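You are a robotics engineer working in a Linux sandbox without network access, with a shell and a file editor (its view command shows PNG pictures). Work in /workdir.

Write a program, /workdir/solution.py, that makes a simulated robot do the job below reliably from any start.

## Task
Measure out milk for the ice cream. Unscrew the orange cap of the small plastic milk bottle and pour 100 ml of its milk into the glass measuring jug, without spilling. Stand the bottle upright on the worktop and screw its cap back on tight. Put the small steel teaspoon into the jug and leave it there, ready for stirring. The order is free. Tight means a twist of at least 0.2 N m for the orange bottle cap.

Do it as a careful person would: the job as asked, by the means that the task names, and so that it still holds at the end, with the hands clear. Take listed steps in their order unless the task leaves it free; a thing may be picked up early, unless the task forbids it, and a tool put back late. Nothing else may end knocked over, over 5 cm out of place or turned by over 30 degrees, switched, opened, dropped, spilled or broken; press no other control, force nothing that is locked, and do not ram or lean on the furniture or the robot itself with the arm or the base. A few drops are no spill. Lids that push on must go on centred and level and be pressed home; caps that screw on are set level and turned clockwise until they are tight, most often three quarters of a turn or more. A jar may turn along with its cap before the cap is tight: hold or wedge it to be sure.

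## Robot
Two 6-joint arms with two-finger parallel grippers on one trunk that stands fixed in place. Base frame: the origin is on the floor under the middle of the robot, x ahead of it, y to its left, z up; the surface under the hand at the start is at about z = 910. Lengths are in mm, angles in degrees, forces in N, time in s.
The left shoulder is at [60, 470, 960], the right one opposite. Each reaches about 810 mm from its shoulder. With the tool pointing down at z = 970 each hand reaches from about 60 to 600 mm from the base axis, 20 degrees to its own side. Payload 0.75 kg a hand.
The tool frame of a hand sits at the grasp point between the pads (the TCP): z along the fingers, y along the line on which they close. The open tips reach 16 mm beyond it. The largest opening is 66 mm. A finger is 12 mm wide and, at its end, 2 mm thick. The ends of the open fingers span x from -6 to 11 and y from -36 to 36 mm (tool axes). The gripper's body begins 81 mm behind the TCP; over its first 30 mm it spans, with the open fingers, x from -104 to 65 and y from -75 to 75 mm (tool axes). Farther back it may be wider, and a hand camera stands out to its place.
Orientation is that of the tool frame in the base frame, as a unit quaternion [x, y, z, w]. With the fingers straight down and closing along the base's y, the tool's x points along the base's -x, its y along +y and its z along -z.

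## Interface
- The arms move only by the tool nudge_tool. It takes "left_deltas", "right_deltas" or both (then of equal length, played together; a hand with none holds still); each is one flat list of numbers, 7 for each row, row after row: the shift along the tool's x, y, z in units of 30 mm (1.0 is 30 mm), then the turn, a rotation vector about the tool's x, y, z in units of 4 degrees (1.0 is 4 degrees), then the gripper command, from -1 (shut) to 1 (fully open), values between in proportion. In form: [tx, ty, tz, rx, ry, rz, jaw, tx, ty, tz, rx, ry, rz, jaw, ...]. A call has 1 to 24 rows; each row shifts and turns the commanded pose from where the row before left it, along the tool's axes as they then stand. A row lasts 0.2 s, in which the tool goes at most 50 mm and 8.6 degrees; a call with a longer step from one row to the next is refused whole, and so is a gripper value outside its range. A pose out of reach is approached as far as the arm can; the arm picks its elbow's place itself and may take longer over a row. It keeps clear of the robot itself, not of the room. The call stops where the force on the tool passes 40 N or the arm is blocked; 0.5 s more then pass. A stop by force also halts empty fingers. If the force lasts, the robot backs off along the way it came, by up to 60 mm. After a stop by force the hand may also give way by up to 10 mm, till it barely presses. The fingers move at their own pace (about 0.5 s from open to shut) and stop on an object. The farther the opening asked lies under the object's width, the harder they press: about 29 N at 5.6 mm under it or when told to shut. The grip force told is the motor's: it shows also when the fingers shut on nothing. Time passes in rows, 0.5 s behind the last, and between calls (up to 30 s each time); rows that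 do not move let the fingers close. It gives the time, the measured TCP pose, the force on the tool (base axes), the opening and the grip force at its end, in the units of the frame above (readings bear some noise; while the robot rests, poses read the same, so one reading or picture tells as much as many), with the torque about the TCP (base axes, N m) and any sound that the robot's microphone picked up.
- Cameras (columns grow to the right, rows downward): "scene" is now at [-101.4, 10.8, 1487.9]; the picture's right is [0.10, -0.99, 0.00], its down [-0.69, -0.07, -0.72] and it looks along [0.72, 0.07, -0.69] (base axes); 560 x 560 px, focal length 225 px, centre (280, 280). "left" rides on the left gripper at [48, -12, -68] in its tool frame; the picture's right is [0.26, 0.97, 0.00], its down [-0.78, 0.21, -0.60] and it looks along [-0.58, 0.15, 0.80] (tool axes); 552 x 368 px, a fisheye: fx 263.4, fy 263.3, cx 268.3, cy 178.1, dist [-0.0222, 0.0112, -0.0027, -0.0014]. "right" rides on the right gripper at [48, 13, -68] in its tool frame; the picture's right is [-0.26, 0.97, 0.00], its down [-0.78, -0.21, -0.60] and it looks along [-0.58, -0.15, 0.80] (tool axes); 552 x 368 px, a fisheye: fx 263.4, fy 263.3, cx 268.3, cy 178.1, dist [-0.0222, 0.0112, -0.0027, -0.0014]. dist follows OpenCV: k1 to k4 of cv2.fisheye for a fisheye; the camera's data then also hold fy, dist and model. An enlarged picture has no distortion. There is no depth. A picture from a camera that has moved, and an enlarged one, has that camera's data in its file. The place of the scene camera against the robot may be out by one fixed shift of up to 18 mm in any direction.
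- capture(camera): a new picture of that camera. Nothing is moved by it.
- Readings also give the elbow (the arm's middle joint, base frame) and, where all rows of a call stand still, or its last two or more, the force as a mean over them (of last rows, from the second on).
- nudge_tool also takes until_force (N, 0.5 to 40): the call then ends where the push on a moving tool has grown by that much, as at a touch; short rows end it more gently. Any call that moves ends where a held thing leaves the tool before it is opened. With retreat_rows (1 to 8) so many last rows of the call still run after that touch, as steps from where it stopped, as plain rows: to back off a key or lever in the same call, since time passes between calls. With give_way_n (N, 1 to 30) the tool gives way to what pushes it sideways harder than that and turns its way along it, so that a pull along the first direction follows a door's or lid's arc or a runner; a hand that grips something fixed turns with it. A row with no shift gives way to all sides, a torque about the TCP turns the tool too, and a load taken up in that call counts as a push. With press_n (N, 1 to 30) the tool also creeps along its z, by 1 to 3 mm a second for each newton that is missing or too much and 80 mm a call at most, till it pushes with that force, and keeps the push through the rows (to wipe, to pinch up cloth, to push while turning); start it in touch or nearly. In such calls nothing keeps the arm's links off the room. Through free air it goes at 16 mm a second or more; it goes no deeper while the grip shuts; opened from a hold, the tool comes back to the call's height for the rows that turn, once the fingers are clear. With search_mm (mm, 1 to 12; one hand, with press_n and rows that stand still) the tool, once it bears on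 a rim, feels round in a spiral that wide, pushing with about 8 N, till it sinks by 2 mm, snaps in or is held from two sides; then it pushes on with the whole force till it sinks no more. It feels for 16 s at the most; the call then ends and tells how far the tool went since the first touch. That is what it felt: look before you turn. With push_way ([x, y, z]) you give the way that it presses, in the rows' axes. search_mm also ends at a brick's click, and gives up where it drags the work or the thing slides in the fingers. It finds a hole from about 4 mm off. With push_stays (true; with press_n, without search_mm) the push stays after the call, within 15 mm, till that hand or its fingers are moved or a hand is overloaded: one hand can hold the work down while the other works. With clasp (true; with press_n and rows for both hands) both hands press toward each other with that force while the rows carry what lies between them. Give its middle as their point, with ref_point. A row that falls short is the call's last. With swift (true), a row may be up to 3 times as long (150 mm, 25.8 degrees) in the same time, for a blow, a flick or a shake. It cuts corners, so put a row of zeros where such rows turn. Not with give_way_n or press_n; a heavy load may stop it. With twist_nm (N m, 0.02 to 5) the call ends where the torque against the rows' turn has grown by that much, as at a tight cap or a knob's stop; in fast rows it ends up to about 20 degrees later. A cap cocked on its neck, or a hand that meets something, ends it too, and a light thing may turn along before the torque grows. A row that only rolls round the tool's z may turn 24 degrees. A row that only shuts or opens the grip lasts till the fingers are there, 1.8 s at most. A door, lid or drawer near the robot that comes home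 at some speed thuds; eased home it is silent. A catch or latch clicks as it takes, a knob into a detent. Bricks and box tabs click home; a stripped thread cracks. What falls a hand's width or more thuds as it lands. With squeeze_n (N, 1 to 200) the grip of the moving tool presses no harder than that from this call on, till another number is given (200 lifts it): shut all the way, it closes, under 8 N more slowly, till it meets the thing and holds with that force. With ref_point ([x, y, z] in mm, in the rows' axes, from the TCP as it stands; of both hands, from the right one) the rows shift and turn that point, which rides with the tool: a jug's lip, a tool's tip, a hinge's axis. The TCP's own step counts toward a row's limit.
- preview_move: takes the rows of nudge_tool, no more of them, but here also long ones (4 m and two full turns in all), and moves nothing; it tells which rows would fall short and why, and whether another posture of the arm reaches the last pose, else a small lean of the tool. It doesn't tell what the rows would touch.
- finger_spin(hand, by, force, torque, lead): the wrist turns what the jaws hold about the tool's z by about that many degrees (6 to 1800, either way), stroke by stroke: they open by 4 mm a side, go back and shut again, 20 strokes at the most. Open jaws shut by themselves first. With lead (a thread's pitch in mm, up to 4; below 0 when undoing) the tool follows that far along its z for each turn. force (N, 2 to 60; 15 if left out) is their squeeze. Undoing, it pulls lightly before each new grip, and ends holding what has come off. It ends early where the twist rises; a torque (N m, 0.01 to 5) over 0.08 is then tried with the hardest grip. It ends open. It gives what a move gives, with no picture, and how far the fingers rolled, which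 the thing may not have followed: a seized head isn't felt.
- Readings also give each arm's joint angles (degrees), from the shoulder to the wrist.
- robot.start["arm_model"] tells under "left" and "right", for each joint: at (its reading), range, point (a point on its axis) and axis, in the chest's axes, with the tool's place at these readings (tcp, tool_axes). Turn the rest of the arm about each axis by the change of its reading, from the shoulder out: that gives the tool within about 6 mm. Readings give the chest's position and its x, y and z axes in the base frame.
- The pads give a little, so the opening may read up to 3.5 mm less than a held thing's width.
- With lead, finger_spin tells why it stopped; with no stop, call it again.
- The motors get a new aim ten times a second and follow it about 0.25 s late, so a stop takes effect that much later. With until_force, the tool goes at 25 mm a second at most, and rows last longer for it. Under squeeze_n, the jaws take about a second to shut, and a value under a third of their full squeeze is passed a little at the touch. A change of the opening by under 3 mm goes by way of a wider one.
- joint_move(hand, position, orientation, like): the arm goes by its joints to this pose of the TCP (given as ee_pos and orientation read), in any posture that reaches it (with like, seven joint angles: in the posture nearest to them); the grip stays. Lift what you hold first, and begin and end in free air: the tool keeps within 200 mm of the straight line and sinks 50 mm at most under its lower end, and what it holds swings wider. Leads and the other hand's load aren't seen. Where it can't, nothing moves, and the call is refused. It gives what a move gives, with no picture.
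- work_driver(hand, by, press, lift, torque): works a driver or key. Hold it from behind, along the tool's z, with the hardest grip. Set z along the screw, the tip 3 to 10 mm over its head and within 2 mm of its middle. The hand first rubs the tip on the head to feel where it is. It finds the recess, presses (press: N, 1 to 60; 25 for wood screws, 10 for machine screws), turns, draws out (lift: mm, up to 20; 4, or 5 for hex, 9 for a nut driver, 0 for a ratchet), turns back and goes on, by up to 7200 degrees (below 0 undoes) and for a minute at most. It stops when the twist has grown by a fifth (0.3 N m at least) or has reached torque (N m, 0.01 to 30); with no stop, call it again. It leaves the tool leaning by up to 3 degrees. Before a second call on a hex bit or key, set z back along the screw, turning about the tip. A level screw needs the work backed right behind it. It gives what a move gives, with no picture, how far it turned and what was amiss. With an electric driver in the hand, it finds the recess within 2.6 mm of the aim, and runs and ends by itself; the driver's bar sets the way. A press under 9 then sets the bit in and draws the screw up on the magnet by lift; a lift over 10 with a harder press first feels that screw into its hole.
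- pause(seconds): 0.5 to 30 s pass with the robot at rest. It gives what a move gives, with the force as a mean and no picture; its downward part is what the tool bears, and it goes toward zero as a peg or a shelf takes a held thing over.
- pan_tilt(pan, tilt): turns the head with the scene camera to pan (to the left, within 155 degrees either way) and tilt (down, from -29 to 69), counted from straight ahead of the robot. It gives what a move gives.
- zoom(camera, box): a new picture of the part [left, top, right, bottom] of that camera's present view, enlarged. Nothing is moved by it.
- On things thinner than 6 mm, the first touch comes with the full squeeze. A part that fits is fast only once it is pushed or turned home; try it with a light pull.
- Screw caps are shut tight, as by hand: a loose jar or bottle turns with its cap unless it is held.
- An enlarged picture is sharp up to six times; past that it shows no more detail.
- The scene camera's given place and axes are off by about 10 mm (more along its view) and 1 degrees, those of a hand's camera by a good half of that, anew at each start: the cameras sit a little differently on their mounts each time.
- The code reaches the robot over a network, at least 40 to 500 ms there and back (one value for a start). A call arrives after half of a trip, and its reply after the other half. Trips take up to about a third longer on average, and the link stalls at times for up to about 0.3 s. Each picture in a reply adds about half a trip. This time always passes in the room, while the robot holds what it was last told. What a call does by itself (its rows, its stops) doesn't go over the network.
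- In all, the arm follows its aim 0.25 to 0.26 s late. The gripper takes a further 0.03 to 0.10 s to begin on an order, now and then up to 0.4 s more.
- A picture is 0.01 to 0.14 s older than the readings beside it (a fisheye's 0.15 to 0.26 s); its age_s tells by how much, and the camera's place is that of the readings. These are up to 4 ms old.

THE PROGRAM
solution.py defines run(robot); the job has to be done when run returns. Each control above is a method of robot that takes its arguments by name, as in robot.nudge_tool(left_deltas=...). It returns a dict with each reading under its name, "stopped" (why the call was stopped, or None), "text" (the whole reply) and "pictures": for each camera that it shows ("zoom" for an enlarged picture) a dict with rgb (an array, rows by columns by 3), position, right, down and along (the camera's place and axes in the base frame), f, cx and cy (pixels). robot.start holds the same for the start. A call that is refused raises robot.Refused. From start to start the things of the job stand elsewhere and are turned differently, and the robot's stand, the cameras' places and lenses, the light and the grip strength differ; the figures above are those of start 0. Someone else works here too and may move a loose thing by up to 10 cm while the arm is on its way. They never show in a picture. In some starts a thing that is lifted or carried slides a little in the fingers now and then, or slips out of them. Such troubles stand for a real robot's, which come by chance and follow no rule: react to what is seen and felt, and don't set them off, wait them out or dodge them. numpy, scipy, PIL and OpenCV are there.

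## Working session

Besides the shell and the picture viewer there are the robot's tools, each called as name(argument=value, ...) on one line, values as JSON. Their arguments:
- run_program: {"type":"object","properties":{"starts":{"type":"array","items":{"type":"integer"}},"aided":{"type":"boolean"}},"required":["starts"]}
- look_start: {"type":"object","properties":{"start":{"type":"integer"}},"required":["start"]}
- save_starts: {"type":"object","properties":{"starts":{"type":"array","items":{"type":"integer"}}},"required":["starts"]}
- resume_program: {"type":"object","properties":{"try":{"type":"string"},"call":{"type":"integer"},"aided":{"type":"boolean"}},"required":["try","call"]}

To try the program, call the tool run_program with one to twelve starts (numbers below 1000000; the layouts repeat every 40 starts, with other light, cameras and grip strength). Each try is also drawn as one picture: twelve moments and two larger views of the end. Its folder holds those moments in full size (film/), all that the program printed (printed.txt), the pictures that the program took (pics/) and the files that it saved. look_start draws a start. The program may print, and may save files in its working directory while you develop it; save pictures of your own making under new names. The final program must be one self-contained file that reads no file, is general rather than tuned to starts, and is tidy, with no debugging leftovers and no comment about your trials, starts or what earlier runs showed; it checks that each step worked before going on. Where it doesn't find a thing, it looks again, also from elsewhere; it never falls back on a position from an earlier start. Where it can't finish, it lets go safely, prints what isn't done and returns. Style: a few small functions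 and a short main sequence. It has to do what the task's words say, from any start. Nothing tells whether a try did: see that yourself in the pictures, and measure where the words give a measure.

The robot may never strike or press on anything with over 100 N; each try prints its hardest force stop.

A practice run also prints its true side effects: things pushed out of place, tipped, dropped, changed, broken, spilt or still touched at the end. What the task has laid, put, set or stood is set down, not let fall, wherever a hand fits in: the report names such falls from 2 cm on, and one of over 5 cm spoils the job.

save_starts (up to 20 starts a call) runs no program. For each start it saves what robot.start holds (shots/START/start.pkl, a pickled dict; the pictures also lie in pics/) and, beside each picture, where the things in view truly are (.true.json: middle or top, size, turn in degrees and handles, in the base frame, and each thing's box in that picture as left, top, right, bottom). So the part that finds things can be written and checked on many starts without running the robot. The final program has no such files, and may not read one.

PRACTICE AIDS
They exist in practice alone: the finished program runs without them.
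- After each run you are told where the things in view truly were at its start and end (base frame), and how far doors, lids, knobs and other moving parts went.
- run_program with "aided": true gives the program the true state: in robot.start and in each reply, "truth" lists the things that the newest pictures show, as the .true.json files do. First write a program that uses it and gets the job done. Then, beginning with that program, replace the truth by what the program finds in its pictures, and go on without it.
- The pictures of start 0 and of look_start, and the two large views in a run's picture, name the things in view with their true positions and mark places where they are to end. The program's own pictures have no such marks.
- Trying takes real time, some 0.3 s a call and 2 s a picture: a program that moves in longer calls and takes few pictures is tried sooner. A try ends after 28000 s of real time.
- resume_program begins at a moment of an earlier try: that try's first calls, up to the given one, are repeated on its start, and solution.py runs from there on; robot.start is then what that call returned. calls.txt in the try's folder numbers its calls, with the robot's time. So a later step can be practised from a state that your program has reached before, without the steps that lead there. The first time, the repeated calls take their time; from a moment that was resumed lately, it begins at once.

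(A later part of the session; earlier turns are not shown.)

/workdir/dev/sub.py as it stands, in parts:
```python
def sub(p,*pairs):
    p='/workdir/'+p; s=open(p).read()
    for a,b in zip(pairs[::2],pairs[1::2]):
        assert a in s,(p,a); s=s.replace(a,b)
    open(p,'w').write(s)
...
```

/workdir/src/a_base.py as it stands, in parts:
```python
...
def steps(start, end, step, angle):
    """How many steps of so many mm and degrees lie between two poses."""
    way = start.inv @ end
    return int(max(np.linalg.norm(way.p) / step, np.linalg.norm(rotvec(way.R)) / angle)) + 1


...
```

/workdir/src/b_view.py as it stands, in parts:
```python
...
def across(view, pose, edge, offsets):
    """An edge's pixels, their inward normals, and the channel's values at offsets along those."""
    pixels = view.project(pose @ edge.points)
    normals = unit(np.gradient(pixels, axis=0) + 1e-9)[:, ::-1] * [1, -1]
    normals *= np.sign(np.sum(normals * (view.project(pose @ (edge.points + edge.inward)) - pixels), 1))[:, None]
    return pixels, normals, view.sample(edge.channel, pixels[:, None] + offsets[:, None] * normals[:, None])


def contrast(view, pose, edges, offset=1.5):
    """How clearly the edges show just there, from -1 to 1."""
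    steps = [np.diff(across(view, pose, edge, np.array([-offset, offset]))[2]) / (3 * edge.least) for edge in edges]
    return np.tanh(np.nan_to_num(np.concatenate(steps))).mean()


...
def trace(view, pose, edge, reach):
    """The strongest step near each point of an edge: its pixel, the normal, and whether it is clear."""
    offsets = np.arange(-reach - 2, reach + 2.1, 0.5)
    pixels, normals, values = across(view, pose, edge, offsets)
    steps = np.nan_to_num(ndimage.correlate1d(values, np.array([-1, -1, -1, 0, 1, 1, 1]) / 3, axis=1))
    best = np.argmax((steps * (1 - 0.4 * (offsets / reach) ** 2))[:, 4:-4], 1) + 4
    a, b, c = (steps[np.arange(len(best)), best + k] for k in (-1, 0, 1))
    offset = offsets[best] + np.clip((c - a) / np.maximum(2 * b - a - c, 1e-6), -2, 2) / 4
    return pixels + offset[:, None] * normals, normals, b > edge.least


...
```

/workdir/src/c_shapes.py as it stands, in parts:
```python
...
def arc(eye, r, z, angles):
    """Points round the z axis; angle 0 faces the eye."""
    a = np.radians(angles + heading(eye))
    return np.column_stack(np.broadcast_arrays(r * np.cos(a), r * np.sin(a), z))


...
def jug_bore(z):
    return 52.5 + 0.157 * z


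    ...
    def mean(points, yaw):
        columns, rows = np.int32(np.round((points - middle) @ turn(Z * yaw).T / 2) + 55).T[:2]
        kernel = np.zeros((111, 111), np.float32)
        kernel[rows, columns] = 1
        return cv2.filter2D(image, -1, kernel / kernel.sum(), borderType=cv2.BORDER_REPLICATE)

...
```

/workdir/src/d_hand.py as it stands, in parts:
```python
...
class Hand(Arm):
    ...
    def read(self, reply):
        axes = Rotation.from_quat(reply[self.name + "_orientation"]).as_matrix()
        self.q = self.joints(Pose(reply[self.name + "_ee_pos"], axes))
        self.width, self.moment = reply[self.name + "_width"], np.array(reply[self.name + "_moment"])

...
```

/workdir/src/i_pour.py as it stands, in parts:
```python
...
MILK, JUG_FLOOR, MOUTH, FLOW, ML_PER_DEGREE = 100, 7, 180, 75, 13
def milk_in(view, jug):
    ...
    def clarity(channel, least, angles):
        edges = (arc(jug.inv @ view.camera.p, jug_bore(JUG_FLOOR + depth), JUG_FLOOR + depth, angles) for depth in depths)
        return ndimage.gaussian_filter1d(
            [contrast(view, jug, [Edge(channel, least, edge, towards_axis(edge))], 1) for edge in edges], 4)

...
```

```bash
cd /workdir && cat src/f_spoon.py src/g_bottle.py; cat dev/b.sh dev/hooks.py dev/dry.py
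```

```text
# ---------------------------------------------------------------- the teaspoon

SPOON_HOLD, TIPS, BOWL_TIP = 32, 16, np.array([138, 0, 8])


def spoon_grasp(hand, spoon, tubes):
    """The most upright grasp of the handle, as the tool's pose in the spoon's frame."""
    options = [(abs(pitch + 3) + 3 * abs(roll) + 2 * abs(yaw),
                Pose(X * (SPOON_HOLD + abs(roll) / 2), turn(Z * yaw) @ turn(X * roll) @ turn(Y * (180 + pitch))))
               for pitch, roll, yaw in product(range(-24, 25, 8), range(-24, 25, 8), (0, 7, -7))]
    return best_of([(cost, tips.moved(-Z * TIPS)) for cost, tips in options],
                   lambda grasp: (hand.room((spoon @ grasp).moved(-Z * back), tubes) for back in (0, 45)))


def spoon_drop(hand, grasp, jug, tubes):
    """The tool's poses with the held spoon over the jug, and on its bottom, leaning as far as there is room."""
    bowl = grasp.inv @ BOWL_TIP
    lean = np.degrees(np.arctan2(bowl[2] - TIPS, -bowl[0]))

    def holding(azimuth, slope, offset, height):
        axes = pointing(azimuth, 90 - slope + lean) @ turn(Z * 180)
        return Pose(jug.p + turn(Z * azimuth) @ [offset, 0, height] - axes @ bowl, axes)

    ahead = heading(jug.p - hand.shoulder)
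    options = [(slope + abs(abs(swing) - 20) / 10,
                (holding(ahead + swing, slope + 14, -35, JUG_TOP + 22), holding(ahead + swing, slope, -40, 8)))
               for swing, slope in product((-65, -50, -35, -22, -14, 14, 22, 35, 50, 65), (54, 60, 66, 72, 78))]
    return best_of(options, lambda poses: (hand.room(pose, tubes) for pose in poses), 8)


def spoon_plan(scene):
    """The hand to take the spoon, and where it has to lay it for the other one if it cannot reach the jug."""
    spoon, jug, tubes, grasps, merits = scene.places[SPOON], scene.places[JUG], scene.tubes, {}, {}
    for hand in scene.hands:
        room, grasp = grasps[hand] = spoon_grasp(hand, hand.own(spoon), tubes(hand))
        room = min(room, spoon_drop(hand, grasp, hand.own(jug), tubes(hand))[0])
        if room > 3:
            merits[hand] = min(room, 8) + 30 * abs(grasp.R[2, 2])
    if merits:
        return max(merits, key=merits.get), None
    taker, other = sorted(scene.hands, key=lambda hand: gap(hand.shoulder, jug.p))
    giver = other if grasps[other][0] > -5 else taker
    upright = Pose([SPOON_HOLD, 0, TIPS], turn(Y * 180))

    def rooms(place):
        yield giver.room(giver.own(place) @ grasps[giver][1], tubes(giver))
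        yield from (taker.room(taker.own(place) @ upright + Z * height, tubes(taker)) for height in (0, 45))

    options = [(abs(x - 380) + abs(y) / 2 + abs(yaw - 20) / 3, standing([x, y], yaw).moved(-X * SPOON_HOLD))
               for x, y, yaw in product((380, 420), (0, 60, -60), range(-100, 101, 20))]
    return giver, best_of(options, rooms)[1]


def see_spoon(hand, near):
    """The spoon as a hand sees it. Steel may hardly show, so less will do where it lies as expected."""
    quality, spoon = find(hand.look(), SPOON, near, 170)
    if quality < 0.4 or quality < SPOON.enough and gap(spoon.p, near.p) > 25:
        raise Failed("the hand did not see the teaspoon")
    return spoon


def pick_spoon(scene, hand):
    """Grip the handle with the fingertips and lift it."""
    spoon = hand.own(scene.places[SPOON])
    for back in (100, 45, 45, 45):
        room, grasp = spoon_grasp(hand, spoon, scene.tubes(hand))
        if room < -5:
            raise Failed("there is no room to grip the teaspoon")
        over = (spoon @ grasp).moved([back / 5, 0, -back])
        (hand.travel if back > 45 or gap(over.p, hand.goal.p) > 70 else hand.go)(over)
        spoon, before = see_spoon(hand, spoon), spoon
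        if back == 45 and gap(spoon @ SPOON.middle, before @ SPOON.middle) < 15:
            break
    pose, hand.jaw = standing(spoon.p, heading(spoon.R[:, 0])) @ grasp, -0.2
    hand.touch_down(pose, 14, 22)
    hand.move(hand.goal - Z * 16 * abs(pose.R[2, 1]), free=False)
    hand.grip(-1)
    if hand.move(hand.pose + Z * 40, step=10) or not EMPTY < hand.width < 14:
        lay_down(hand, pose)
        raise Failed("the teaspoon was not in the fingers")
    hand.seat, hand.rest = grasp.inv, pose


def lay_down(hand, pose):
    hand.touch_down(pose, 14, 22)
    hand.grip(-0.2)
    hand.move(pose.moved(-Z * 45))
    hand.jaw = 1


def stand_spoon(scene, hand):
    """Stand the held spoon in the jug and let it lean there."""
    for _ in range(4):
        planned = scene.places[JUG]
        jug = hand.own(planned)
        over, inside = spoon_drop(hand, hand.seat.inv, jug, scene.tubes(hand))[1]
        hand.travel(over, 270)
        if gap(scene.look_for(JUG, again=False).p, planned.p) < 10:
            break
    hand.go(inside + Z * 60, step=14)
    seen, share = fit(hand.look(), jug_shape, jug, (8, 8, 8, 0.2, 0.2, 3))
    if share > 0.25:
        over, inside = over + (seen.p - jug.p), inside + (seen.p - jug.p)
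    hand.go(inside + Z * 20, step=12)
    hand.go(inside + Z * 2, step=6)
    hand.grip(0)
    hand.move(inside.moved(-Z * 15) + Z * 20, step=8)
    hand.move(over.moved(-Z * 15))
    hand.park()


def jug_floor(scene):
    """How dark the jug's bottom looks, cell by cell."""
    view, jug = scene.head.study_jug(scene.places[JUG])
    cells = np.array([[x, y, 14] for x, y in product(range(-50, 51, 2), repeat=2) if np.hypot(x, y) < 50])
    return view.sample("dark", view.project(jug @ cells))


def put_spoon_in_jug(scene):
    for _ in range(3):
        scene.let_go()
        scene.look_for(JUG), scene.look_for(BOTTLE), scene.look_for(SPOON)
        empty, (hand, relay) = jug_floor(scene), spoon_plan(scene)
        scene.sight(hand)
        pick_spoon(scene, hand)
        if not relay:
            stand_spoon(scene, hand)
            if np.mean(np.abs(jug_floor(scene) - empty) > 0.3) < 0.015:
                raise Failed("the teaspoon does not show in the jug")
            return
        pose = hand.own(relay) @ hand.seat.inv
        hand.travel(pose + Z * 30)
        lay_down(hand, pose)
    raise Failed("no hand can take the teaspoon to the jug")


# ---------------------------------------------------------------- holding the bottle

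GRIP_HEIGHT, GRIP_PITCH, CARRY_HEIGHT, LIFTING_REACH, ROLL = 68, 12, 140, 495, 160
SIDE_GRIP = Pose(Z * GRIP_HEIGHT, pointing(0, GRIP_PITCH))


def side_grasp(hand, place, tubes, backs=(0, 80, 170)):
    """The tool's pose round the bottle's label. It points a little forward of the arm, so that the wrist stays bent."""
    ahead = heading(place - hand.shoulder)
    options = [(abs(swing - 22), standing(place, ahead - hand.side * swing) @ SIDE_GRIP) for swing in range(16, 77, 6)]
    return best_of(options, lambda grasp: (hand.room(grasp.moved(-Z * back), tubes) for back in backs))


def top_grasp(hand, place, roll):
    """The tool's pose on the cap, rolled clockwise."""
    return Pose(standing(place) @ (Z * (CAP_MIDDLE + 7)), pointing(heading(place - hand.shoulder) - roll, 90))


def workplace(scene, pourer, helper):
    """A free place where one hand can hold the bottle from the side while the other turns its cap."""
    tubes = scene.tubes(pourer, bottle=False)

    def rooms(place):
        yield helper.room(top_grasp(helper, place, 0) + Z * 20, tubes)
        yield from (side_grasp(hand, place, tubes)[0] for hand in (pourer, helper))
        yield from (gap(place, foot) - radius - wall - 60 for foot, radius, wall, _ in tubes)

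    options = [(abs(x - 355) + abs(y - 130), standing([x, -helper.side * y]).p)
               for x, y in product((355, 380, 405), range(130, 251, 20))]
    return best_of(options, rooms)[1]


def take_bottle(scene, hand):
    """Close a hand round the standing bottle, looking at it again and again on the way."""
    bottle = hand.own(scene.look_for(BOTTLE))
    for back in (170, 170, 100, 60, 40):
        room, grasp = side_grasp(hand, bottle.p, scene.tubes(hand, bottle=False))
        if room < -5:
            raise Failed(f"the {hand.name} hand has no room to grip the bottle")
        if gap(hand.goal.p, grasp.moved(-Z * back).p) > 110:
            hand.travel(grasp.moved(-Z * back))
        hand.go(grasp.moved(-Z * back), tries=3 if back < 100 else 1)
        bottle, before = scene.compare(hand, BOTTLE) if back == 170 else hand.locate(BOTTLE, bottle), bottle
        if not bottle or back < 170 and gap(bottle.p, before.p) > 20:
            hand.go(grasp.moved(-Z * 170))
            raise Failed("the bottle was not where it had been")
    grasp = standing(bottle.p, heading(grasp.R[:, 2])) @ SIDE_GRIP
    hand.go(grasp.moved(-Z * 32), tries=3)
    if hand.move(grasp.moved(Z * 2), step=8) or not close_on_bottle(hand):
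        hand.release()
        raise Failed("the bottle was not in the fingers")


def close_on_bottle(hand):
    if not 54 < hand.grip(-1) < 63:
        return False
    hand.seat = hand.pose.inv @ standing(hand.pose.p, heading(hand.pose.R[:, 2]))
    return check_seat(hand)


def check_seat(hand):
    """Look how the bottle sits in the fingers. Tells if they still hold it well by its label."""
    view = hand.look()
    guess = sweep(view, held_bottle_shape, [(hand.pose @ hand.seat).moved(Z * z) for z in range(-75, 10)], 3)
    bottle, share = fit(view, held_bottle_shape, guess, (3, 1, 4, 0.5, 3, 0.01), pivot=GRIP_HEIGHT)
    if share > 0.4:
        hand.seat = hand.pose.inv @ bottle
    return hand.width > 54 and hand.seat.inv.p[2] < GRIP_HEIGHT + 12


def stand_bottle(hand, place):
    """Lower the held bottle upright onto a place below it."""
    pose = standing(place, heading(hand.goal.R[:, 2])) @ hand.seat.inv
    if hand.pose.p[2] > pose.p[2] + 30:
        hand.move(pose + Z * 30, step=14)
    if not hand.touch_down(pose, 12, 40):
        raise Failed("the bottle did not meet the worktop")


def regrip(hand):
    """Let the bottle settle on the worktop, and take it anew by its label."""
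    grasp = standing((hand.pose @ hand.seat).p, heading(hand.pose.R[:, 2])) @ SIDE_GRIP
    hand.grip(1)
    if np.linalg.norm(grasp.p - hand.pose.p) > 6:
        hand.move(grasp, step=5, tries=2)
    if not close_on_bottle(hand):
        raise Failed("the bottle was not in the fingers")


def lift_bottle(hand):
    """Lift the held bottle higher than the jug. Where the arm is too far out to bear it, draw it in first."""
    hand.aim = hand.q
    for _ in range(3):
        excess = hand.stretch(hand.pose) - LIFTING_REACH
        if excess > 0:
            inward = -unit(hand.pose.R[:, 2] * [1, 1, 0])
            hand.move(hand.pose + inward * (excess + 15) + Z * 6, step=5, free=False)
    hand.rest, hand.laden = hand.pose, True
    for height, step in ((25, 6), (CARRY_HEIGHT, 14)):
        stopped = hand.move(hand.rest + Z * height, step=step)
        if not check_seat(hand) or stopped:
            stand_bottle(hand, (hand.rest @ hand.seat).p)
            regrip(hand)
            raise Failed("the bottle slid in the fingers")


def bring_bottle(hand, grasp):
    """Carry the lifted bottle to where the hand would have it in that grasp, and stand it there."""
    bottle = grasp @ SIDE_GRIP.inv
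    hand.go(bottle @ hand.seat.inv + Z * CARRY_HEIGHT, step=18, angle=4)
    check_seat(hand)
    stand_bottle(hand, bottle.p)


def fetch_bottle(scene, pourer, helper):
    """Stand the bottle at the workplace, unless it is there."""
    scene.let_go()
    scene.look_for(JUG)
    bottle = scene.look_for(BOTTLE)
    place = workplace(scene, pourer, helper)
    if gap(bottle.p, place) > 25:
        grasps = {hand: side_grasp(hand, hand.own(bottle).p, scene.tubes(hand, bottle=False)) for hand in scene.hands}
        hand = max(grasps, key=lambda hand: 10 * min(grasps[hand][0], 8) - hand.stretch(grasps[hand][1]))
        take_bottle(scene, hand)
        retry(lift_bottle, hand)
        retry(bring_bottle, hand, side_grasp(hand, hand.own(standing(place)).p, scene.tubes(hand, bottle=False))[1])
        hand.release()
        scene.places[BOTTLE] = standing(place)


#!/bin/bash
# b.sh [verbose] [test.py] [state.pkl]   (no args: final build)
cd /workdir
cat src/*.py > solution.py
if [ -n "$1" ]; then echo "VERBOSE=$1" >> solution.py; cat dev/hooks.py >> solution.py; fi
if [ -n "$3" ]; then echo "import base64; STATE=pickle.loads(base64.b64decode('$(base64 -w0 $3)'))" >> solution.py; fi
if [ -n "$2" ]; then cat $2 >> solution.py; fi
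python3 -m py_compile solution.py

# ======== dev hooks ========
import pickle, traceback
np.set_printoptions(precision=1,suppress=True,linewidth=200)
VERBOSE=globals().get('VERBOSE',0); _S={'t':0,'n':0,'calls':0,'truth':{}}; _out=open('log.txt','w')
def log(*a,v=1):
    print(f"{_S['t']:6.1f}#{_S['calls']}",*a,file=_out,flush=True)
    if v<=VERBOSE: print(f"{_S['t']:5.0f}",*a)
class Spy:
    def __init__(s,r): s._r=r; s.start=r.start; s.Refused=r.Refused; s._note(r.start)
    def _note(s,r):
        if 'time' in r: _S['t']=r['time']; _S['last']=r
        _S['truth'].update({t['name']:t for t in r.get('truth',[])})
    def __getattr__(s,n):
        f=getattr(s._r,n)
        def g(**k):
            _S['calls']+=1; r=f(**k); s._note(r)
            if r.get("stopped"): log("STOPPED",r["stopped"][:110],v=int("torque" in r["stopped"]))
            extra=[l for l in r['text'].split('\n') if l and not l.startswith(('left_','right_','chest','head','time')) and 'allow a turn' not in l and not l.startswith(('stops so far','stopped in'))]
            if extra and n in('nudge_tool','pause'): log('TEXT',extra)
            return r
        return g
def _draw(v,shape,p,name):
    im=cv2.resize(v.rgb,None,fx=2,fy=2,interpolation=cv2.INTER_CUBIC)
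    if p is not None:
        for e in shape(p.inv@v.camera.p):
            for u in v.project(p@e.points)*2: cv2.circle(im,tuple(np.clip(np.nan_to_num(u),-9999,9999).astype(int)),1,(255,0,255),-1)
    cv2.imwrite(f"f{_S['calls']:03d}_{name}.jpg",im[...,::-1])
    pickle.dump((v.camera.p,v.camera.R,None if p is None else (p.p,p.R)),open(f"f{_S['calls']:03d}_{name}.pkl",'wb'))
def _p(p): return 'None' if p is None else f"{p.p} r{rotvec(p.R)}"
def _tr(*names): return ' '.join(f"{n[-6:]}:{t['centre']},{t['yaw']},{t['tilt']}" for n in names for t in [_S['truth'].get(n)] if t)
_TN={'teaspoon':'teaspoon','jug':'glass measuring jug','bottle':'small milk bottle','cap':'orange bottle cap'}
def _wrap(owner,name,after):
    f=getattr(owner,name) if owner else globals().get(name)
    if f is None: return
    def g(*a,**k):
        r=f(*a,**k); after(r,*a,**k); return r
    setattr(owner,name,g) if owner else globals().__setitem__(name,g)
def _find(r,view,thing,near,within):
    log('find',thing.name,round(r[0],2),_p(r[1]),_tr(_TN.get(thing.name,'')),v=2); _draw(view,thing.shape,r[1],thing.name)
_wrap(None,'find',_find)
def _mv(r,h,*a,**k):
    L=_S['last']; log(h.name[0],f"p={h.pose.p} dp={h.pose.p-h.goal.p} dR={rotvec(h.pose.R@h.goal.R.T)} q={h.q.round().astype(int)} F={L[h.name+'_force']} M={L[h.name+'_moment']} w={h.width}",v=3)
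_wrap(Hand,'follow',_mv)
_wrap(Hand,'grip',lambda r,h,j,**k:log(h.name[0],'grip',j,r,v=2))
_wrap(Hand,'learn',lambda r,h,*a,**k:log(h.name[0],'slack',h.slack,h.landmark,v=3))
_wrap(Hand,'touch_down',lambda r,h,p,*a,**k:log(h.name[0],'touch',r,h.pose.p-p.p,v=2))
def mark(name,**state):
    memo={}
    def dump(o):
        if isinstance(o,Spy): return ('robot',)
        if isinstance(o,Thing): return ('thing',o.name)
        if isinstance(o,View): return ('obj','View',{'camera':dump(o.camera),**{k:('raw',getattr(o,k)) for k in('f','centre','lens')},'rgb':('raw',np.zeros(o.rgb.shape[:2]+(0,)))})
        if isinstance(o,(Pose,Hand,Scene,Head)): return ('obj',type(o).__name__,{k:dump(v) for k,v in o.__dict__.items()})
        if isinstance(o,tuple) and hasattr(o,'_fields'): return ('named',type(o).__name__,[dump(k) for k in o])
        if isinstance(o,(list,tuple)): return ('list',[dump(k) for k in o])
        if isinstance(o,dict): return ('dict',[(dump(k),dump(v)) for k,v in o.items()])
        return ('raw',o)
    pickle.dump({k:dump(v) for k,v in state.items()},open(name+'.pkl','wb')); log('MARK',name,_S['calls'],v=1)
Hand.laden=False
def restore(robot):
    def ld(o):
        if o[0]=='robot': return robot
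        if o[0]=='thing': return {t.name:t for t in(SPOON,JUG,BOTTLE)}[o[1]]
        if o[0]=='list': return [ld(k) for k in o[1]]
        if o[0]=='named': return globals()[o[1]](*map(ld,o[2]))
        if o[0]=='dict': return {ld(k):ld(v) for k,v in o[1]}
        if o[0]=='obj':
            h=object.__new__(globals()[o[1]]); h.__dict__.update({k:ld(v) for k,v in o[2].items()}); return h
        return o[1]
    return {k:ld(v) for k,v in STATE.items()}
_run=globals().get('run')
def run(robot):
    try: (globals().get('test') or _run)(Spy(robot))
    except SystemError: pass
    except Exception: log(traceback.format_exc(),v=9); log(traceback.format_exc()[-300:],v=0)
_wrap(None,'fit',lambda r,view,shape,guess,spread,*a,**k:(log('fit',shape.__name__,round(r[1],2),_p(r[0]),'d',r[0].p-guess.p,v=2),_draw(view,shape,r[0],shape.__name__)) if sys._getframe(2).f_code.co_name not in('find','jug_guesses','find_mount','<genexpr>') else 0)
import sys

_wrap(None,'check_seat',lambda r,h:log(h.name[0],'seat',r,h.width,_p(h.seat.inv@SIDE_GRIP.inv) if 0 else (h.seat.inv.p,rotvec(h.seat.inv.R@SIDE_GRIP.R.T)),_tr('small milk bottle'),v=1))
_wrap(None,'find_neck',lambda r,h,*a:log(h.name[0],'neck cap-neck',h.pose@h.seat@(Z*NECK)-r@(Z*NECK),'true',np.subtract(*[_S['truth'][n]['centre'] for n in('orange bottle cap','small milk bottle')])-Z*85 if len(_S['truth'])>2 else '',v=1))
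_wrap(None,'set_cap_on',lambda r,h,b,a:log(h.name[0],'set_cap_on',r,(h.pose@h.seat).p-b.p,v=0))
_wrap(None,'check_cap',lambda r,h,v:log(h.name[0],'capseat',h.width,h.seat@(Z*CAP_MIDDLE),_tr('orange bottle cap','small milk bottle'),v=1))
def _milk(r,view,jug):
    log('milk',round(r,1),_tr('small milk bottle'),v=1); _draw(view,lambda eye:[],jug,'milk')
    _S.setdefault('milk',[]).append(round(r))
_wrap(None,'milk_in',_milk)
_wrap(None,'open_bottle',lambda r,scene,p,h:mark('m1',scene=scene,bottle=r))
_wrap(None,'pour_milk',lambda r,scene,h,g:(log('milk',_S['milk'],round(scene.tilt,1),v=0),mark('m2',scene=scene,grasp=g)))
def _jf(r,scene):
    if 'jf' in _S: log('jug floor change',np.mean(np.abs(r-_S['jf'])>.3).round(3),v=1)
    _S['jf']=r
_wrap(None,'jug_floor',_jf)
_wrap(None,'screw_on',lambda r,h,b:log('tight',h.moment,v=0))
_wrap(None,'twist',lambda r,h,a,**k:log('twist',r and r[:30],h.q[5].round(),h.moment,v=1))
_print=print
def print(*a,**k):
    if 'file' not in k and sys._getframe(1).f_code.co_name!='log': _print(f"{_S['t']:6.1f}#{_S['calls']} PRINT",*a,file=_out,flush=True)
    _print(*a,**k)
"""Dry run of the whole program on a perfect kinematic robot with perfect perception: python errors, path clearances."""
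exec(open('/workdir/dev/mock.py').read().split("if __name__")[0])
import traceback
class R:
    Refused=Exception
    def __init__(s,n,rng=None):
        sc,T=mk(n); s.P=dict(sc.places); s.pot=standing(T['quartz worktop']['top']).p+[31,506,0] if 'quartz worktop' in T else np.array([661,666,910.])
        if rng:
            for t in s.P:
                if rng.random()<.5:
                    for _ in range(50):
                        d=turn(Z*rng.uniform(0,360))@X*rng.uniform(30,100); q=s.P[t]+d
                        if 330<(q@t.middle)[0]<690 and all(gap(q@t.middle,s.P[o]@o.middle)>160 for o in s.P if o is not t): s.P[t]=q; break
        s.cmd={h:Pose([300,y,1158],pointing(0,90)) for h,y in(('left',470),('right',-470))}; s.at=dict(s.cmd); s.arm={'left':Arm(-1),'right':Arm(1)}
        s.w={h:66 for h in s.cmd}; s.held={h:None for h in s.cmd}; s.low={}; s.t=0; s.calls=0; s.cap=True; s.start=s.reply(); s.vol=0
    def reply(s,stopped=None):
        r={'stopped':stopped,'pictures':{'left':None,'right':None},'text':''}
        for h,p in s.at.items(): r.update({h+'_ee_pos':p.p,h+'_orientation':Rotation.from_matrix(p.R).as_quat(),h+'_width':s.w[h],h+'_moment':[0,0,.45],h+'_force':[0,0,0]})
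        return r
    def note(s,k,v):
        f=sys._getframe(2)
        while f.f_code.co_name in('send','follow','move','go','travel','grip','touch_down','nudge_tool','twist'): f=f.f_back
        if v<s.low.get(k,(99,))[0]: s.low[k]=(v,f.f_code.co_name)
    def pause(s,seconds): s.t+=seconds; return s.reply()
    def nudge_tool(s,left_deltas=None,right_deltas=None,twist_nm=None,**k):
        h='left' if left_deltas else 'right'; o='right' if left_deltas else 'left'; rows=np.reshape(left_deltas or right_deltas,(-1,7)); s.calls+=1; s.t+=.5; A=s.arm[h]
        assert len(rows)<=24
        for r in rows:
            assert np.linalg.norm(r[:3])*30<=50 and np.linalg.norm(r[3:6])*4<=8.6 and abs(r[6])<=1; s.t+=.2
            q0=A.joints(s.cmd[h]); p=s.cmd[h]=s.cmd[h].moved(r[:3]*30,r[3:6]*4); q=A.joints(p); s.note('jump',40-np.abs(q-q0).max())
            foot=(p@s.held[h][1]).p[2] if s.held[h] and s.held[h][0] is BOTTLE and (p@s.held[h][1]).R[2,2]>.9 else (p@(Z*16))[2]
            if twist_nm and h in s.__dict__.get('tw',{}) and (s.tw.__setitem__(h,s.tw[h]+r[5]*4) or s.tw[h]>272): s.at[h]=p; s.cap=True; return s.reply('the torque grew')
            if twist_nm: s.__dict__.setdefault('tw',{h:0})
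            p=s.at[h]=p+Z*max(910-foot,0)
            if r[6]>-1:
                s.w[h]=33*(1+r[6])
                if s.held[h] and s.held[h][0] is SPOON and gap(p.p,s.P[JUG].p)<70: s.P.pop(SPOON)
                s.held[h]=None
            elif not s.held[h]:
                s.w[h]=0
                if gap(p.p,s.P[BOTTLE].p)<8: s.w[h],s.held[h]=(58.7,(BOTTLE,p.inv@s.P[BOTTLE])) if p.p[2]<1000 else (38.7,('cap',None))
                elif SPOON in s.P and gap(p@(Z*16),s.P[SPOON]@(X*38))<14: s.w[h],s.held[h]=7,(SPOON,p.inv@s.P[SPOON])
            if s.held[h] and s.held[h][1]: s.P[s.held[h][0]]=p@s.held[h][1]
            J=s.P[JUG]; jt=[(J@(X*x),*z) for x,*z in((0,72,4,116),(76,0,12,116),(-95,0,12,106),(-114,0,12,106))]
            def balls(h):
                A=s.arm[h]; p=s.at[h]; return np.r_[p@HAND_BALLS[:,:3],np.linspace(p@(-Z*200),A.elbow(A.joints(p)),7)],np.r_[HAND_BALLS[:,3],[40]*7]
            def clear(b,rad,T): return min((np.hypot(*np.maximum([np.abs(gap(b,f)-r)-w,b[:,2]-910-H],0))-rad).min() for f,r,w,H in T)
            b,rad=balls(h); s.note('jug',clear(b,rad,jt)); s.note('table',(b[2:,2]-rad[2:]-910).min()); s.note('pot',clear(b,rad,[(s.pot,0,125,165)]))
            B=s.P[BOTTLE]
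            if not(s.held[h] and s.held[h][0] is BOTTLE): s.note('bottle',clear(b[2:],rad[2:],[(B.p,0,32,184)])); 
            else: bb=B@(Z*np.array([[31],[70],[110],[155]])); s.note('b-jug',clear(bb,31,jt)); s.note('b-pot',clear(bb,31,[(s.pot,0,125,135)]))
            c,rc=balls(o); s.note('arms',(np.linalg.norm(b[:,None]-c,axis=2)-rad[:,None]-rc).min())
            s.note('q',min((q-[-175,-104,30,-175,5,-175]).min(),([175,70,178,175,126,175]-q).min())+15)
        return s.reply()
class V:
    def __init__(s,*a): s.camera=Pose()
time.sleep=lambda t:0
Hand.find_mount=lambda s,p:Pose(); Hand.look=lambda s:V()
Hand.locate=lambda s,t,near,fresh=False:s.robot.P[t]
def _hi(s,robot): s.robot=robot; s.wide=V()
Head.__init__=_hi; Head.standing=lambda s,t,near=None:s.robot.P.get(t); Head.zoom=lambda s,*a,**k:V()
fit=lambda v,sh,g,*a,**k:(g,1.); zoom=lambda *a:V()
def sweep(v,sh,poses,*a):
    return {held_bottle_shape:poses[-10] if len(poses)>10 else None,held_cap_shape:poses[6*17+4] if len(poses)>106 else None}.get(sh) or poses[len(poses)//2]
_in=Hand.__init__
def _hin(s,*a): _in(s,*a); s.lag*=0
Hand.__init__=_hin
log=lambda *a,**k:0; mark=log; _tr=lambda *a:''; _TN={}
if os.path.exists('/workdir/dev/dry_extra.py') if (os:=__import__('os')) else 0: exec(open('/workdir/dev/dry_extra.py').read())
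if sys.argv[1]!='-': exec(open(sys.argv[1]).read())
for n in eval(sys.argv[2]):
    r=R(n%40,np.random.default_rng(n) if n>=40 else None)
    try: (globals().get('test') or run)(r); e=''
    except Exception: e=traceback.format_exc()[-330:]
    bad={k:f"{v[0]:.0f}@{v[1]}" for k,v in r.low.items() if v[0]<{'table':4,'jug':6,'bottle':10,'jump':15}.get(k,14)}
    if bad or e or n==0: print(n,r.calls,round(r.t),bad,e)
```

```bash
cd /workdir && cat dev/dry_extra.py; python3 - <<'E'
exec(open('dev/sub.py').read())
sub('src/i_pour.py','''        edges = (arc(jug.inv @ view.camera.p, jug_bore(JUG_FLOOR + depth), JUG_FLOOR + depth, angles) for depth in depths)
''','''        edges = (arc(jug.inv @ view.camera.p, jug_bore(z), z, angles) for z in JUG_FLOOR + depths)
''')
sub('src/b_view.py','''    steps = [np.diff(across(view, pose, edge, np.array([-offset, offset]))[2]) / (3 * edge.least) for edge in edges]
    return np.tanh(np.nan_to_num(np.concatenate(steps))).mean()''','''    rises = [np.diff(across(view, pose, edge, np.array([-offset, offset]))[2]) / (3 * edge.least) for edge in edges]
    return np.tanh(np.nan_to_num(np.concatenate(rises))).mean()''','''    steps = np.nan_to_num(ndimage.correlate1d(values, np.array([-1, -1, -1, 0, 1, 1, 1]) / 3, axis=1))
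    best = np.argmax((steps * (1 - 0.4 * (offsets / reach) ** 2))[:, 4:-4], 1) + 4
    a, b, c = (steps[np.arange''','''    rises = np.nan_to_num(ndimage.correlate1d(values, np.array([-1, -1, -1, 0, 1, 1, 1]) / 3, axis=1))
    best = np.argmax((rises * (1 - 0.4 * (offsets / reach) ** 2))[:, 4:-4], 1) + 4
    a, b, c = (rises[np.arange''')
E
dev/b.sh && timeout 400 python3 dev/dry.py - "[0,1,7,11]"; dev/b.sh 0
```

```text
Head.locate=lambda s,t,near=None:s.robot.P.get(t); Head.grounded=lambda s,p:p; Head.study_jug=lambda s,near:(s.robot,s.robot.P[JUG])
see_spoon=lambda h,near:h.robot.P[SPOON]
jug_floor=lambda sc:np.array([float(SPOON in sc.robot.P)])
def milk_in(r,jug):
    return r.vol
_ps=R.pause
def _pause(s,seconds):
    s.vol=max(s.vol,(np.degrees(np.arccos(s.P[BOTTLE].R[2,2]))-70)*11); return _ps(s,seconds)
R.pause=_pause
R.Refused=KeyboardInterrupt
The jug holds 96 ml.
All done.
0 135 349 {'arms': '13@screw_on'} 
The jug holds 96 ml.
All done.
1 133 337 {'jug': '2@stand_spoon', 'arms': '13@screw_on'} 
The jug holds 96 ml.
All done.
7 136 346 {'arms': '13@screw_on'} 
The jug holds 96 ml.
All done.
11 137 351 {'arms': '13@screw_on'} 
```

run_program(starts=[161,167,171,140,142,143,146,150])

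```text
start 161: the program ran to its end; ended at 472 s after 259 calls; force stops 0; side effects: none; picture: runs/051_start161/film.png
truly, at the start (base frame, mm): small milk bottle middle [538.0, -357.0, 1000.0], turned 29.0 degrees; glass measuring jug middle [589.0, -43.0, 968.0], turned -93.0 degrees; teaspoon middle [406.0, 71.0, 917.0], turned 154.0 degrees; steel pot middle [661.0, 416.0, 1000.0], turned -64.0 degrees; black pot trivet middle [620.0, 500.0, 919.0], turned -90.0 degrees; top left drawer unit drawer middle [472.0, 572.0, 779.0], slid to 0.0 (shut 0.0, open 475.0); short wooden spoon middle [610.0, 662.0, 918.0], turned 0.0 degrees
truly, at the end (base frame, mm): small milk bottle middle [354.0, 107.0, 1000.0], turned 51.0 degrees; glass measuring jug middle [580.0, -49.0, 968.0], turned -107.0 degrees; quartz worktop top [630.0, -90.0, 910.0], turned -90.0 degrees; teaspoon middle [578.0, -75.0, 957.0], turned 139.0 degrees; orange bottle cap middle [354.0, 107.0, 1085.0], turned 98.0 degrees; steel pot middle [661.0, 416.0, 1000.0], turned -64.0 degrees; black pot trivet middle [620.0, 500.0, 919.0], turned -90.0 degrees; top left drawer unit drawer middle [472.0, 572.0, 779.0], slid to 0.0 (shut 0.0, open 475.0); short wooden spoon middle [610.0, 662.0, 918.0], turned 0.0 degrees
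truly, parts that move: top left drawer unit drawer slides from 0 (shut) to 475 (open) mm: 0 at the start, 0 to 0 on the way, 0 at the end; left base cupboard door turns from 0 (shut) to 108 (open) degrees: 0 at the start, 0 to 0 on the way, 0 at the end; kitchen scale tare button slides from 0 (shut) to 2 (open) mm: -0 at the start, -0 to -0 on the way, -0 at the end
  392 milk [0, 0, 0, 0, 15, 27, 59, 83, 93, 100, 100] 78.6
The jug holds 100 ml.
  428 l set_cap_on True [ 0.2 -3.2  4.1]
  446 tight [-0.1  0.1  0.3]
All done.

start 167: the program ran to its end; ended at 458 s after 256 calls; force stops 0; side effects: none; picture: runs/051_start167/film.png
truly, at the start (base frame, mm): small milk bottle middle [611.0, -198.0, 1000.0], turned -82.0 degrees; glass measuring jug middle [618.0, 79.0, 968.0], turned 84.0 degrees; quartz worktop top [630.0, 60.0, 910.0], turned -90.0 degrees; teaspoon middle [419.0, 202.0, 917.0], turned 110.0 degrees; steel pot middle [661.0, 566.0, 1000.0], turned -64.0 degrees; orange bottle cap middle [611.0, -198.0, 1085.0], turned -82.0 degrees; black pot trivet middle [620.0, 650.0, 919.0], turned -90.0 degrees; top right drawer unit drawer middle [472.0, -606.0, 779.0], slid to 0.0 (shut 0.0, open 475.0)
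truly, at the end (base frame, mm): small milk bottle middle [350.0, -123.0, 1000.0], turned -55.0 degrees; glass measuring jug middle [618.0, 79.0, 968.0], turned 84.0 degrees; quartz worktop top [630.0, 60.0, 910.0], turned -90.0 degrees; teaspoon middle [625.0, 99.0, 957.0], turned 126.0 degrees; orange bottle cap middle [350.0, -123.0, 1085.0], turned -6.0 degrees; steel pot middle [661.0, 566.0, 1000.0], turned -64.0 degrees; top right drawer unit drawer middle [472.0, -606.0, 779.0], slid to 0.0 (shut 0.0, open 475.0); black pot trivet middle [620.0, 650.0, 919.0], turned -90.0 degrees
truly, parts that move: top right drawer unit drawer slides from 0 (shut) to 475 (open) mm: 0 at the start, 0 to 0 on the way, 0 at the end
  377 milk [0, 0, 0, 0, 0, 24, 59, 85, 103, 102] 78.3
The jug holds 102 ml.
  416 r set_cap_on True [1.8 2.7 3.8]
  435 tight [-0.3  0.3  0.2]
All done.

start 171: the program ran to its end; ended at 457 s after 254 calls; force stops 0; side effects: none; picture: runs/051_start171/film.png
truly, at the start (base frame, mm): small milk bottle middle [544.0, -32.0, 1000.0], turned -158.0 degrees; glass measuring jug middle [566.0, 158.0, 968.0], turned 43.0 degrees; quartz worktop top [630.0, 60.0, 910.0], turned -90.0 degrees; teaspoon middle [375.0, 187.0, 917.0], turned -112.0 degrees; steel pot middle [661.0, 566.0, 1000.0], turned -64.0 degrees; black pot trivet middle [620.0, 650.0, 919.0], turned -90.0 degrees; top right drawer unit drawer middle [472.0, -606.0, 779.0], slid to 0.0 (shut 0.0, open 475.0)
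truly, at the end (base frame, mm): small milk bottle middle [353.0, -121.0, 1000.0], turned -147.0 degrees; glass measuring jug middle [567.0, 158.0, 968.0], turned 43.0 degrees; quartz worktop top [630.0, 60.0, 910.0], turned -90.0 degrees; teaspoon middle [588.0, 170.0, 957.0], turned 133.0 degrees; orange bottle cap middle [353.0, -121.0, 1085.0], turned -109.0 degrees; steel pot middle [661.0, 566.0, 1000.0], turned -64.0 degrees; top right drawer unit drawer middle [472.0, -606.0, 779.0], slid to 0.0 (shut 0.0, open 475.0); black pot trivet middle [620.0, 650.0, 919.0], turned -90.0 degrees
truly, parts that move: top right drawer unit drawer slides from 0 (shut) to 475 (open) mm: 0 at the start, 0 to 0 on the way, 0 at the end; top left drawer unit drawer slides from 0 (shut) to 475 (open) mm: 0 at the start, 0 to 0 on the way, 0 at the end; left base cupboard door turns from 0 (shut) to 108 (open) degrees: 0 at the start, 0 to 0 on the way, 0 at the end
  392 milk [0, 0, 0, 0, 0, 15, 61, 83, 92, 103, 103] 78.5
The jug holds 103 ml.
  416 r set_cap_on True [-0.9 -0.   5.1]
  435 tight [0.2 0.  0.4]
All done.

start 140: the program ran to its end; ended at 507 s after 248 calls; force stops 0; side effects: none; picture: runs/051_start140/film.png
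truly, at the start (base frame, mm): small milk bottle middle [589.0, -282.0, 1000.0], turned -108.0 degrees; glass measuring jug middle [577.0, -5.0, 968.0], turned 179.0 degrees; quartz worktop top [630.0, -40.0, 910.0], turned -90.0 degrees; teaspoon middle [387.0, 203.0, 917.0], turned 107.0 degrees; orange bottle cap middle [589.0, -282.0, 1085.0], turned -108.0 degrees; steel pot middle [661.0, 466.0, 1000.0], turned -64.0 degrees; black pot trivet middle [620.0, 550.0, 919.0], turned -90.0 degrees; top left drawer unit drawer middle [472.0, 622.0, 779.0], slid to 0.0 (shut 0.0, open 475.0)
truly, at the end (base frame, mm): small milk bottle middle [346.0, 129.0, 1000.0], turned -46.0 degrees; glass measuring jug middle [575.0, -3.0, 968.0], turned 179.0 degrees; quartz worktop top [630.0, -40.0, 910.0], turned -90.0 degrees; teaspoon middle [556.0, -7.0, 957.0], turned 158.0 degrees; orange bottle cap middle [346.0, 129.0, 1085.0], turned -9.0 degrees; steel pot middle [661.0, 466.0, 1000.0], turned -64.0 degrees; black pot trivet middle [620.0, 550.0, 919.0], turned -90.0 degrees; top left drawer unit drawer middle [472.0, 622.0, 779.0], slid to 0.0 (shut 0.0, open 475.0)
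truly, parts that move: top left drawer unit drawer slides from 0 (shut) to 475 (open) mm: 0 at the start, 0 to 0 on the way, 0 at the end; left base cupboard door turns from 0 (shut) to 108 (open) degrees: 0 at the start, 0 to 0 on the way, 0 at the end
  439 milk [0, 0, 0, 0, 0, 15, 63, 86, 87, 105, 105] 78.5
The jug holds 105 ml.
  460 l set_cap_on True [ 0.8 -0.9  4.9]
  480 tight [0.2 0.3 0.1]
All done.

start 142: the program ran to its end; ended at 543 s after 271 calls; force stops 0; side effects: none; picture: runs/051_start142/film.png
truly, at the start (base frame, mm): small milk bottle middle [475.0, -77.0, 1000.0], turned 58.0 degrees; glass measuring jug middle [613.0, 235.0, 968.0], turned 175.0 degrees; quartz worktop top [630.0, 60.0, 910.0], turned -90.0 degrees; teaspoon middle [514.0, 82.0, 917.0], turned -2.0 degrees; steel pot middle [661.0, 566.0, 1000.0], turned -64.0 degrees; orange bottle cap middle [475.0, -77.0, 1085.0], turned 58.0 degrees; top right drawer unit drawer middle [472.0, -606.0, 779.0], slid to 0.0 (shut 0.0, open 475.0)
truly, at the end (base frame, mm): small milk bottle middle [363.0, -131.0, 1000.0], turned 62.0 degrees; glass measuring jug middle [613.0, 235.0, 968.0], turned 175.0 degrees; quartz worktop top [630.0, 60.0, 910.0], turned -90.0 degrees; orange bottle cap middle [363.0, -131.0, 1085.0], turned 113.0 degrees; steel pot middle [661.0, 566.0, 1000.0], turned -64.0 degrees; top right drawer unit drawer middle [472.0, -606.0, 779.0], slid to 0.0 (shut 0.0, open 475.0)
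truly, parts that move: top right drawer unit drawer slides from 0 (shut) to 475 (open) mm: 0 at the start, 0 to 0 on the way, 0 at the end
  472 milk [0, 0, 0, 0, 15, 23, 77, 93, 95, 95, 95, 96, 104, 103] 77.5
The jug holds 103 ml.
  499 r set_cap_on True [-0.6 -0.6  4.2]
  519 tight [-0.   0.3  0.5]
All done.

start 143: the program ran to its end; ended at 428 s after 245 calls; force stops 0; side effects: none; picture: runs/051_start143/film.png
truly, at the start (base frame, mm): small milk bottle middle [652.0, -304.0, 1000.0], turned 6.0 degrees; glass measuring jug middle [604.0, -47.0, 968.0], turned -103.0 degrees; quartz worktop top [630.0, -140.0, 910.0], turned -90.0 degrees; teaspoon middle [298.0, -56.0, 917.0], turned 159.0 degrees; steel pot middle [661.0, 366.0, 1000.0], turned -64.0 degrees; orange bottle cap middle [652.0, -304.0, 1085.0], turned 6.0 degrees; black pot trivet middle [620.0, 450.0, 919.0], turned -90.0 degrees; top left drawer unit drawer middle [472.0, 522.0, 779.0], slid to 0.0 (shut 0.0, open 475.0); short wooden spoon middle [610.0, 612.0, 918.0], turned 0.0 degrees
truly, at the end (base frame, mm): small milk bottle middle [348.0, 138.0, 1000.0], turned 33.0 degrees; glass measuring jug middle [604.0, -47.0, 968.0], turned -103.0 degrees; quartz worktop top [630.0, -140.0, 910.0], turned -90.0 degrees; teaspoon middle [603.0, -66.0, 957.0], turned -124.0 degrees; orange bottle cap middle [348.0, 138.0, 1085.0], turned 79.0 degrees; steel pot middle [661.0, 366.0, 1000.0], turned -64.0 degrees; black pot trivet middle [620.0, 450.0, 919.0], turned -90.0 degrees; top left drawer unit drawer middle [472.0, 522.0, 779.0], slid to 0.0 (shut 0.0, open 475.0); short wooden spoon middle [610.0, 612.0, 918.0], turned 0.0 degrees
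truly, parts that move: top left drawer unit drawer slides from 0 (shut) to 475 (open) mm: 0 at the start, 0 to 0 on the way, 0 at the end; kitchen scale tare button slides from 0 (shut) to 2 (open) mm: -0 at the start, -0 to -0 on the way, -0 at the end; left base cupboard door turns from 0 (shut) to 108 (open) degrees: 0 at the start, 0 to 0 on the way, 0 at the end
  363 milk [0, 0, 0, 0, 0, 21, 64, 87, 102, 102] 78.0
The jug holds 102 ml.
  384 l set_cap_on True [ 1.6 -3.1  4.2]
  403 tight [ 0.2 -0.1  0.4]
All done.

start 146: the program ran to its end; ended at 565 s after 371 calls; force stops 0; side effects: none; picture: runs/051_start146/film.png
truly, at the start (base frame, mm): small milk bottle middle [414.0, -201.0, 1000.0], turned -76.0 degrees; glass measuring jug middle [580.0, -64.0, 968.0], turned 11.0 degrees; quartz worktop top [630.0, -40.0, 910.0], turned -90.0 degrees; teaspoon middle [377.0, 169.0, 917.0], turned -104.0 degrees; orange bottle cap middle [414.0, -201.0, 1085.0], turned -76.0 degrees; steel pot middle [661.0, 466.0, 1000.0], turned -64.0 degrees; black pot trivet middle [620.0, 550.0, 919.0], turned -90.0 degrees; top left drawer unit drawer middle [472.0, 622.0, 779.0], slid to 0.0 (shut 0.0, open 475.0)
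truly, at the end (base frame, mm): small milk bottle middle [359.0, 122.0, 1000.0], turned 40.0 degrees; glass measuring jug middle [580.0, -64.0, 968.0], turned 11.0 degrees; quartz worktop top [630.0, -40.0, 910.0], turned -90.0 degrees; teaspoon middle [606.0, -54.0, 957.0], turned -125.0 degrees; orange bottle cap middle [359.0, 122.0, 1088.0], turned -15.0 degrees; steel pot middle [661.0, 466.0, 1000.0], turned -64.0 degrees; black pot trivet middle [620.0, 550.0, 919.0], turned -90.0 degrees; top right drawer unit drawer middle [472.0, -706.0, 779.0], slid to 0.0 (shut 0.0, open 475.0); top left drawer unit drawer middle [472.0, 622.0, 779.0], slid to 0.0 (shut 0.0, open 475.0)
truly, parts that move: top left drawer unit drawer slides from 0 (shut) to 475 (open) mm: 0 at the start, 0 to 0 on the way, 0 at the end; left base cupboard door turns from 0 (shut) to 108 (open) degrees: 0 at the start, 0 to 0 on the way, 0 at the end; kitchen scale tare button slides from 0 (shut) to 2 (open) mm: -0 at the start, -0 to -0 on the way, -0 at the end; top right drawer unit drawer slides from 0 (shut) to 475 (open) mm: 0 at the start, 0 to 0 on the way, 0 at the end
Trying again, as the hand did not see the teaspoon.
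Trying again, as the bottle was moved.
Trying again, as the cap did not come off.
  455 STOPPED stopped in row 22 (left hand): the held thing left the tool; the commanded pose is now the measured one
Trying again, as the left hand lost its hold.
  541 STOPPED stopped in row 21 (left hand): the held thing left the tool; the commanded pose is now the measured one
Giving up, as the left hand lost its hold.
Not done: pour the milk.

start 150: the program ran to its end; ended at 505 s after 310 calls; force stops 0; side effects: none; picture: runs/051_start150/film.png
truly, at the start (base frame, mm): small milk bottle middle [608.0, -240.0, 1000.0], turned 154.0 degrees; glass measuring jug middle [626.0, -13.0, 968.0], turned -97.0 degrees; quartz worktop top [630.0, -140.0, 910.0], turned -90.0 degrees; teaspoon middle [448.0, 68.0, 917.0], turned -100.0 degrees; kitchen scale tare button middle [524.0, 680.0, 929.0], slid to -0.0 (shut 0.0, open 2.0); steel pot middle [661.0, 366.0, 1000.0], turned -64.0 degrees; orange bottle cap middle [608.0, -240.0, 1085.0], turned 154.0 degrees; top left drawer unit drawer middle [472.0, 522.0, 779.0], slid to 0.0 (shut 0.0, open 475.0); short wooden spoon middle [610.0, 612.0, 918.0], turned 0.0 degrees
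truly, at the end (base frame, mm): small milk bottle middle [340.0, 103.0, 1000.0], turned 171.0 degrees; glass measuring jug middle [626.0, -13.0, 968.0], turned -97.0 degrees; quartz worktop top [630.0, -140.0, 910.0], turned -90.0 degrees; teaspoon middle [629.0, -34.0, 958.0], turned -170.0 degrees; orange bottle cap middle [340.0, 103.0, 1085.0], turned -137.0 degrees; steel pot middle [661.0, 366.0, 1000.0], turned -64.0 degrees; black pot trivet middle [620.0, 450.0, 919.0], turned -90.0 degrees; top left drawer unit drawer middle [472.0, 522.0, 779.0], slid to 0.0 (shut 0.0, open 475.0); short wooden spoon middle [610.0, 612.0, 918.0], turned 0.0 degrees
truly, parts that move: kitchen scale tare button slides from 0 (shut) to 2 (open) mm: -0 at the start, -0 to -0 on the way, -0 at the end; top left drawer unit drawer slides from 0 (shut) to 475 (open) mm: 0 at the start, 0 to 0 on the way, 0 at the end; second left drawer unit drawer slides from 0 (shut) to 475 (open) mm: 0 at the start, 0 to 0 on the way, 0 at the end; left base cupboard door turns from 0 (shut) to 108 (open) degrees: 0 at the start, 0 to 0 on the way, 0 at the end
Trying again, as the bottle was moved.
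  447 milk [0, 0, 0, 0, 0, 15, 56, 80, 100, 99] 78.7
The jug holds 99 ml.
  463 l set_cap_on True [ 0.6 -0.7  4.1]
  481 tight [-0.1  0.1  0. ]
All done.
```

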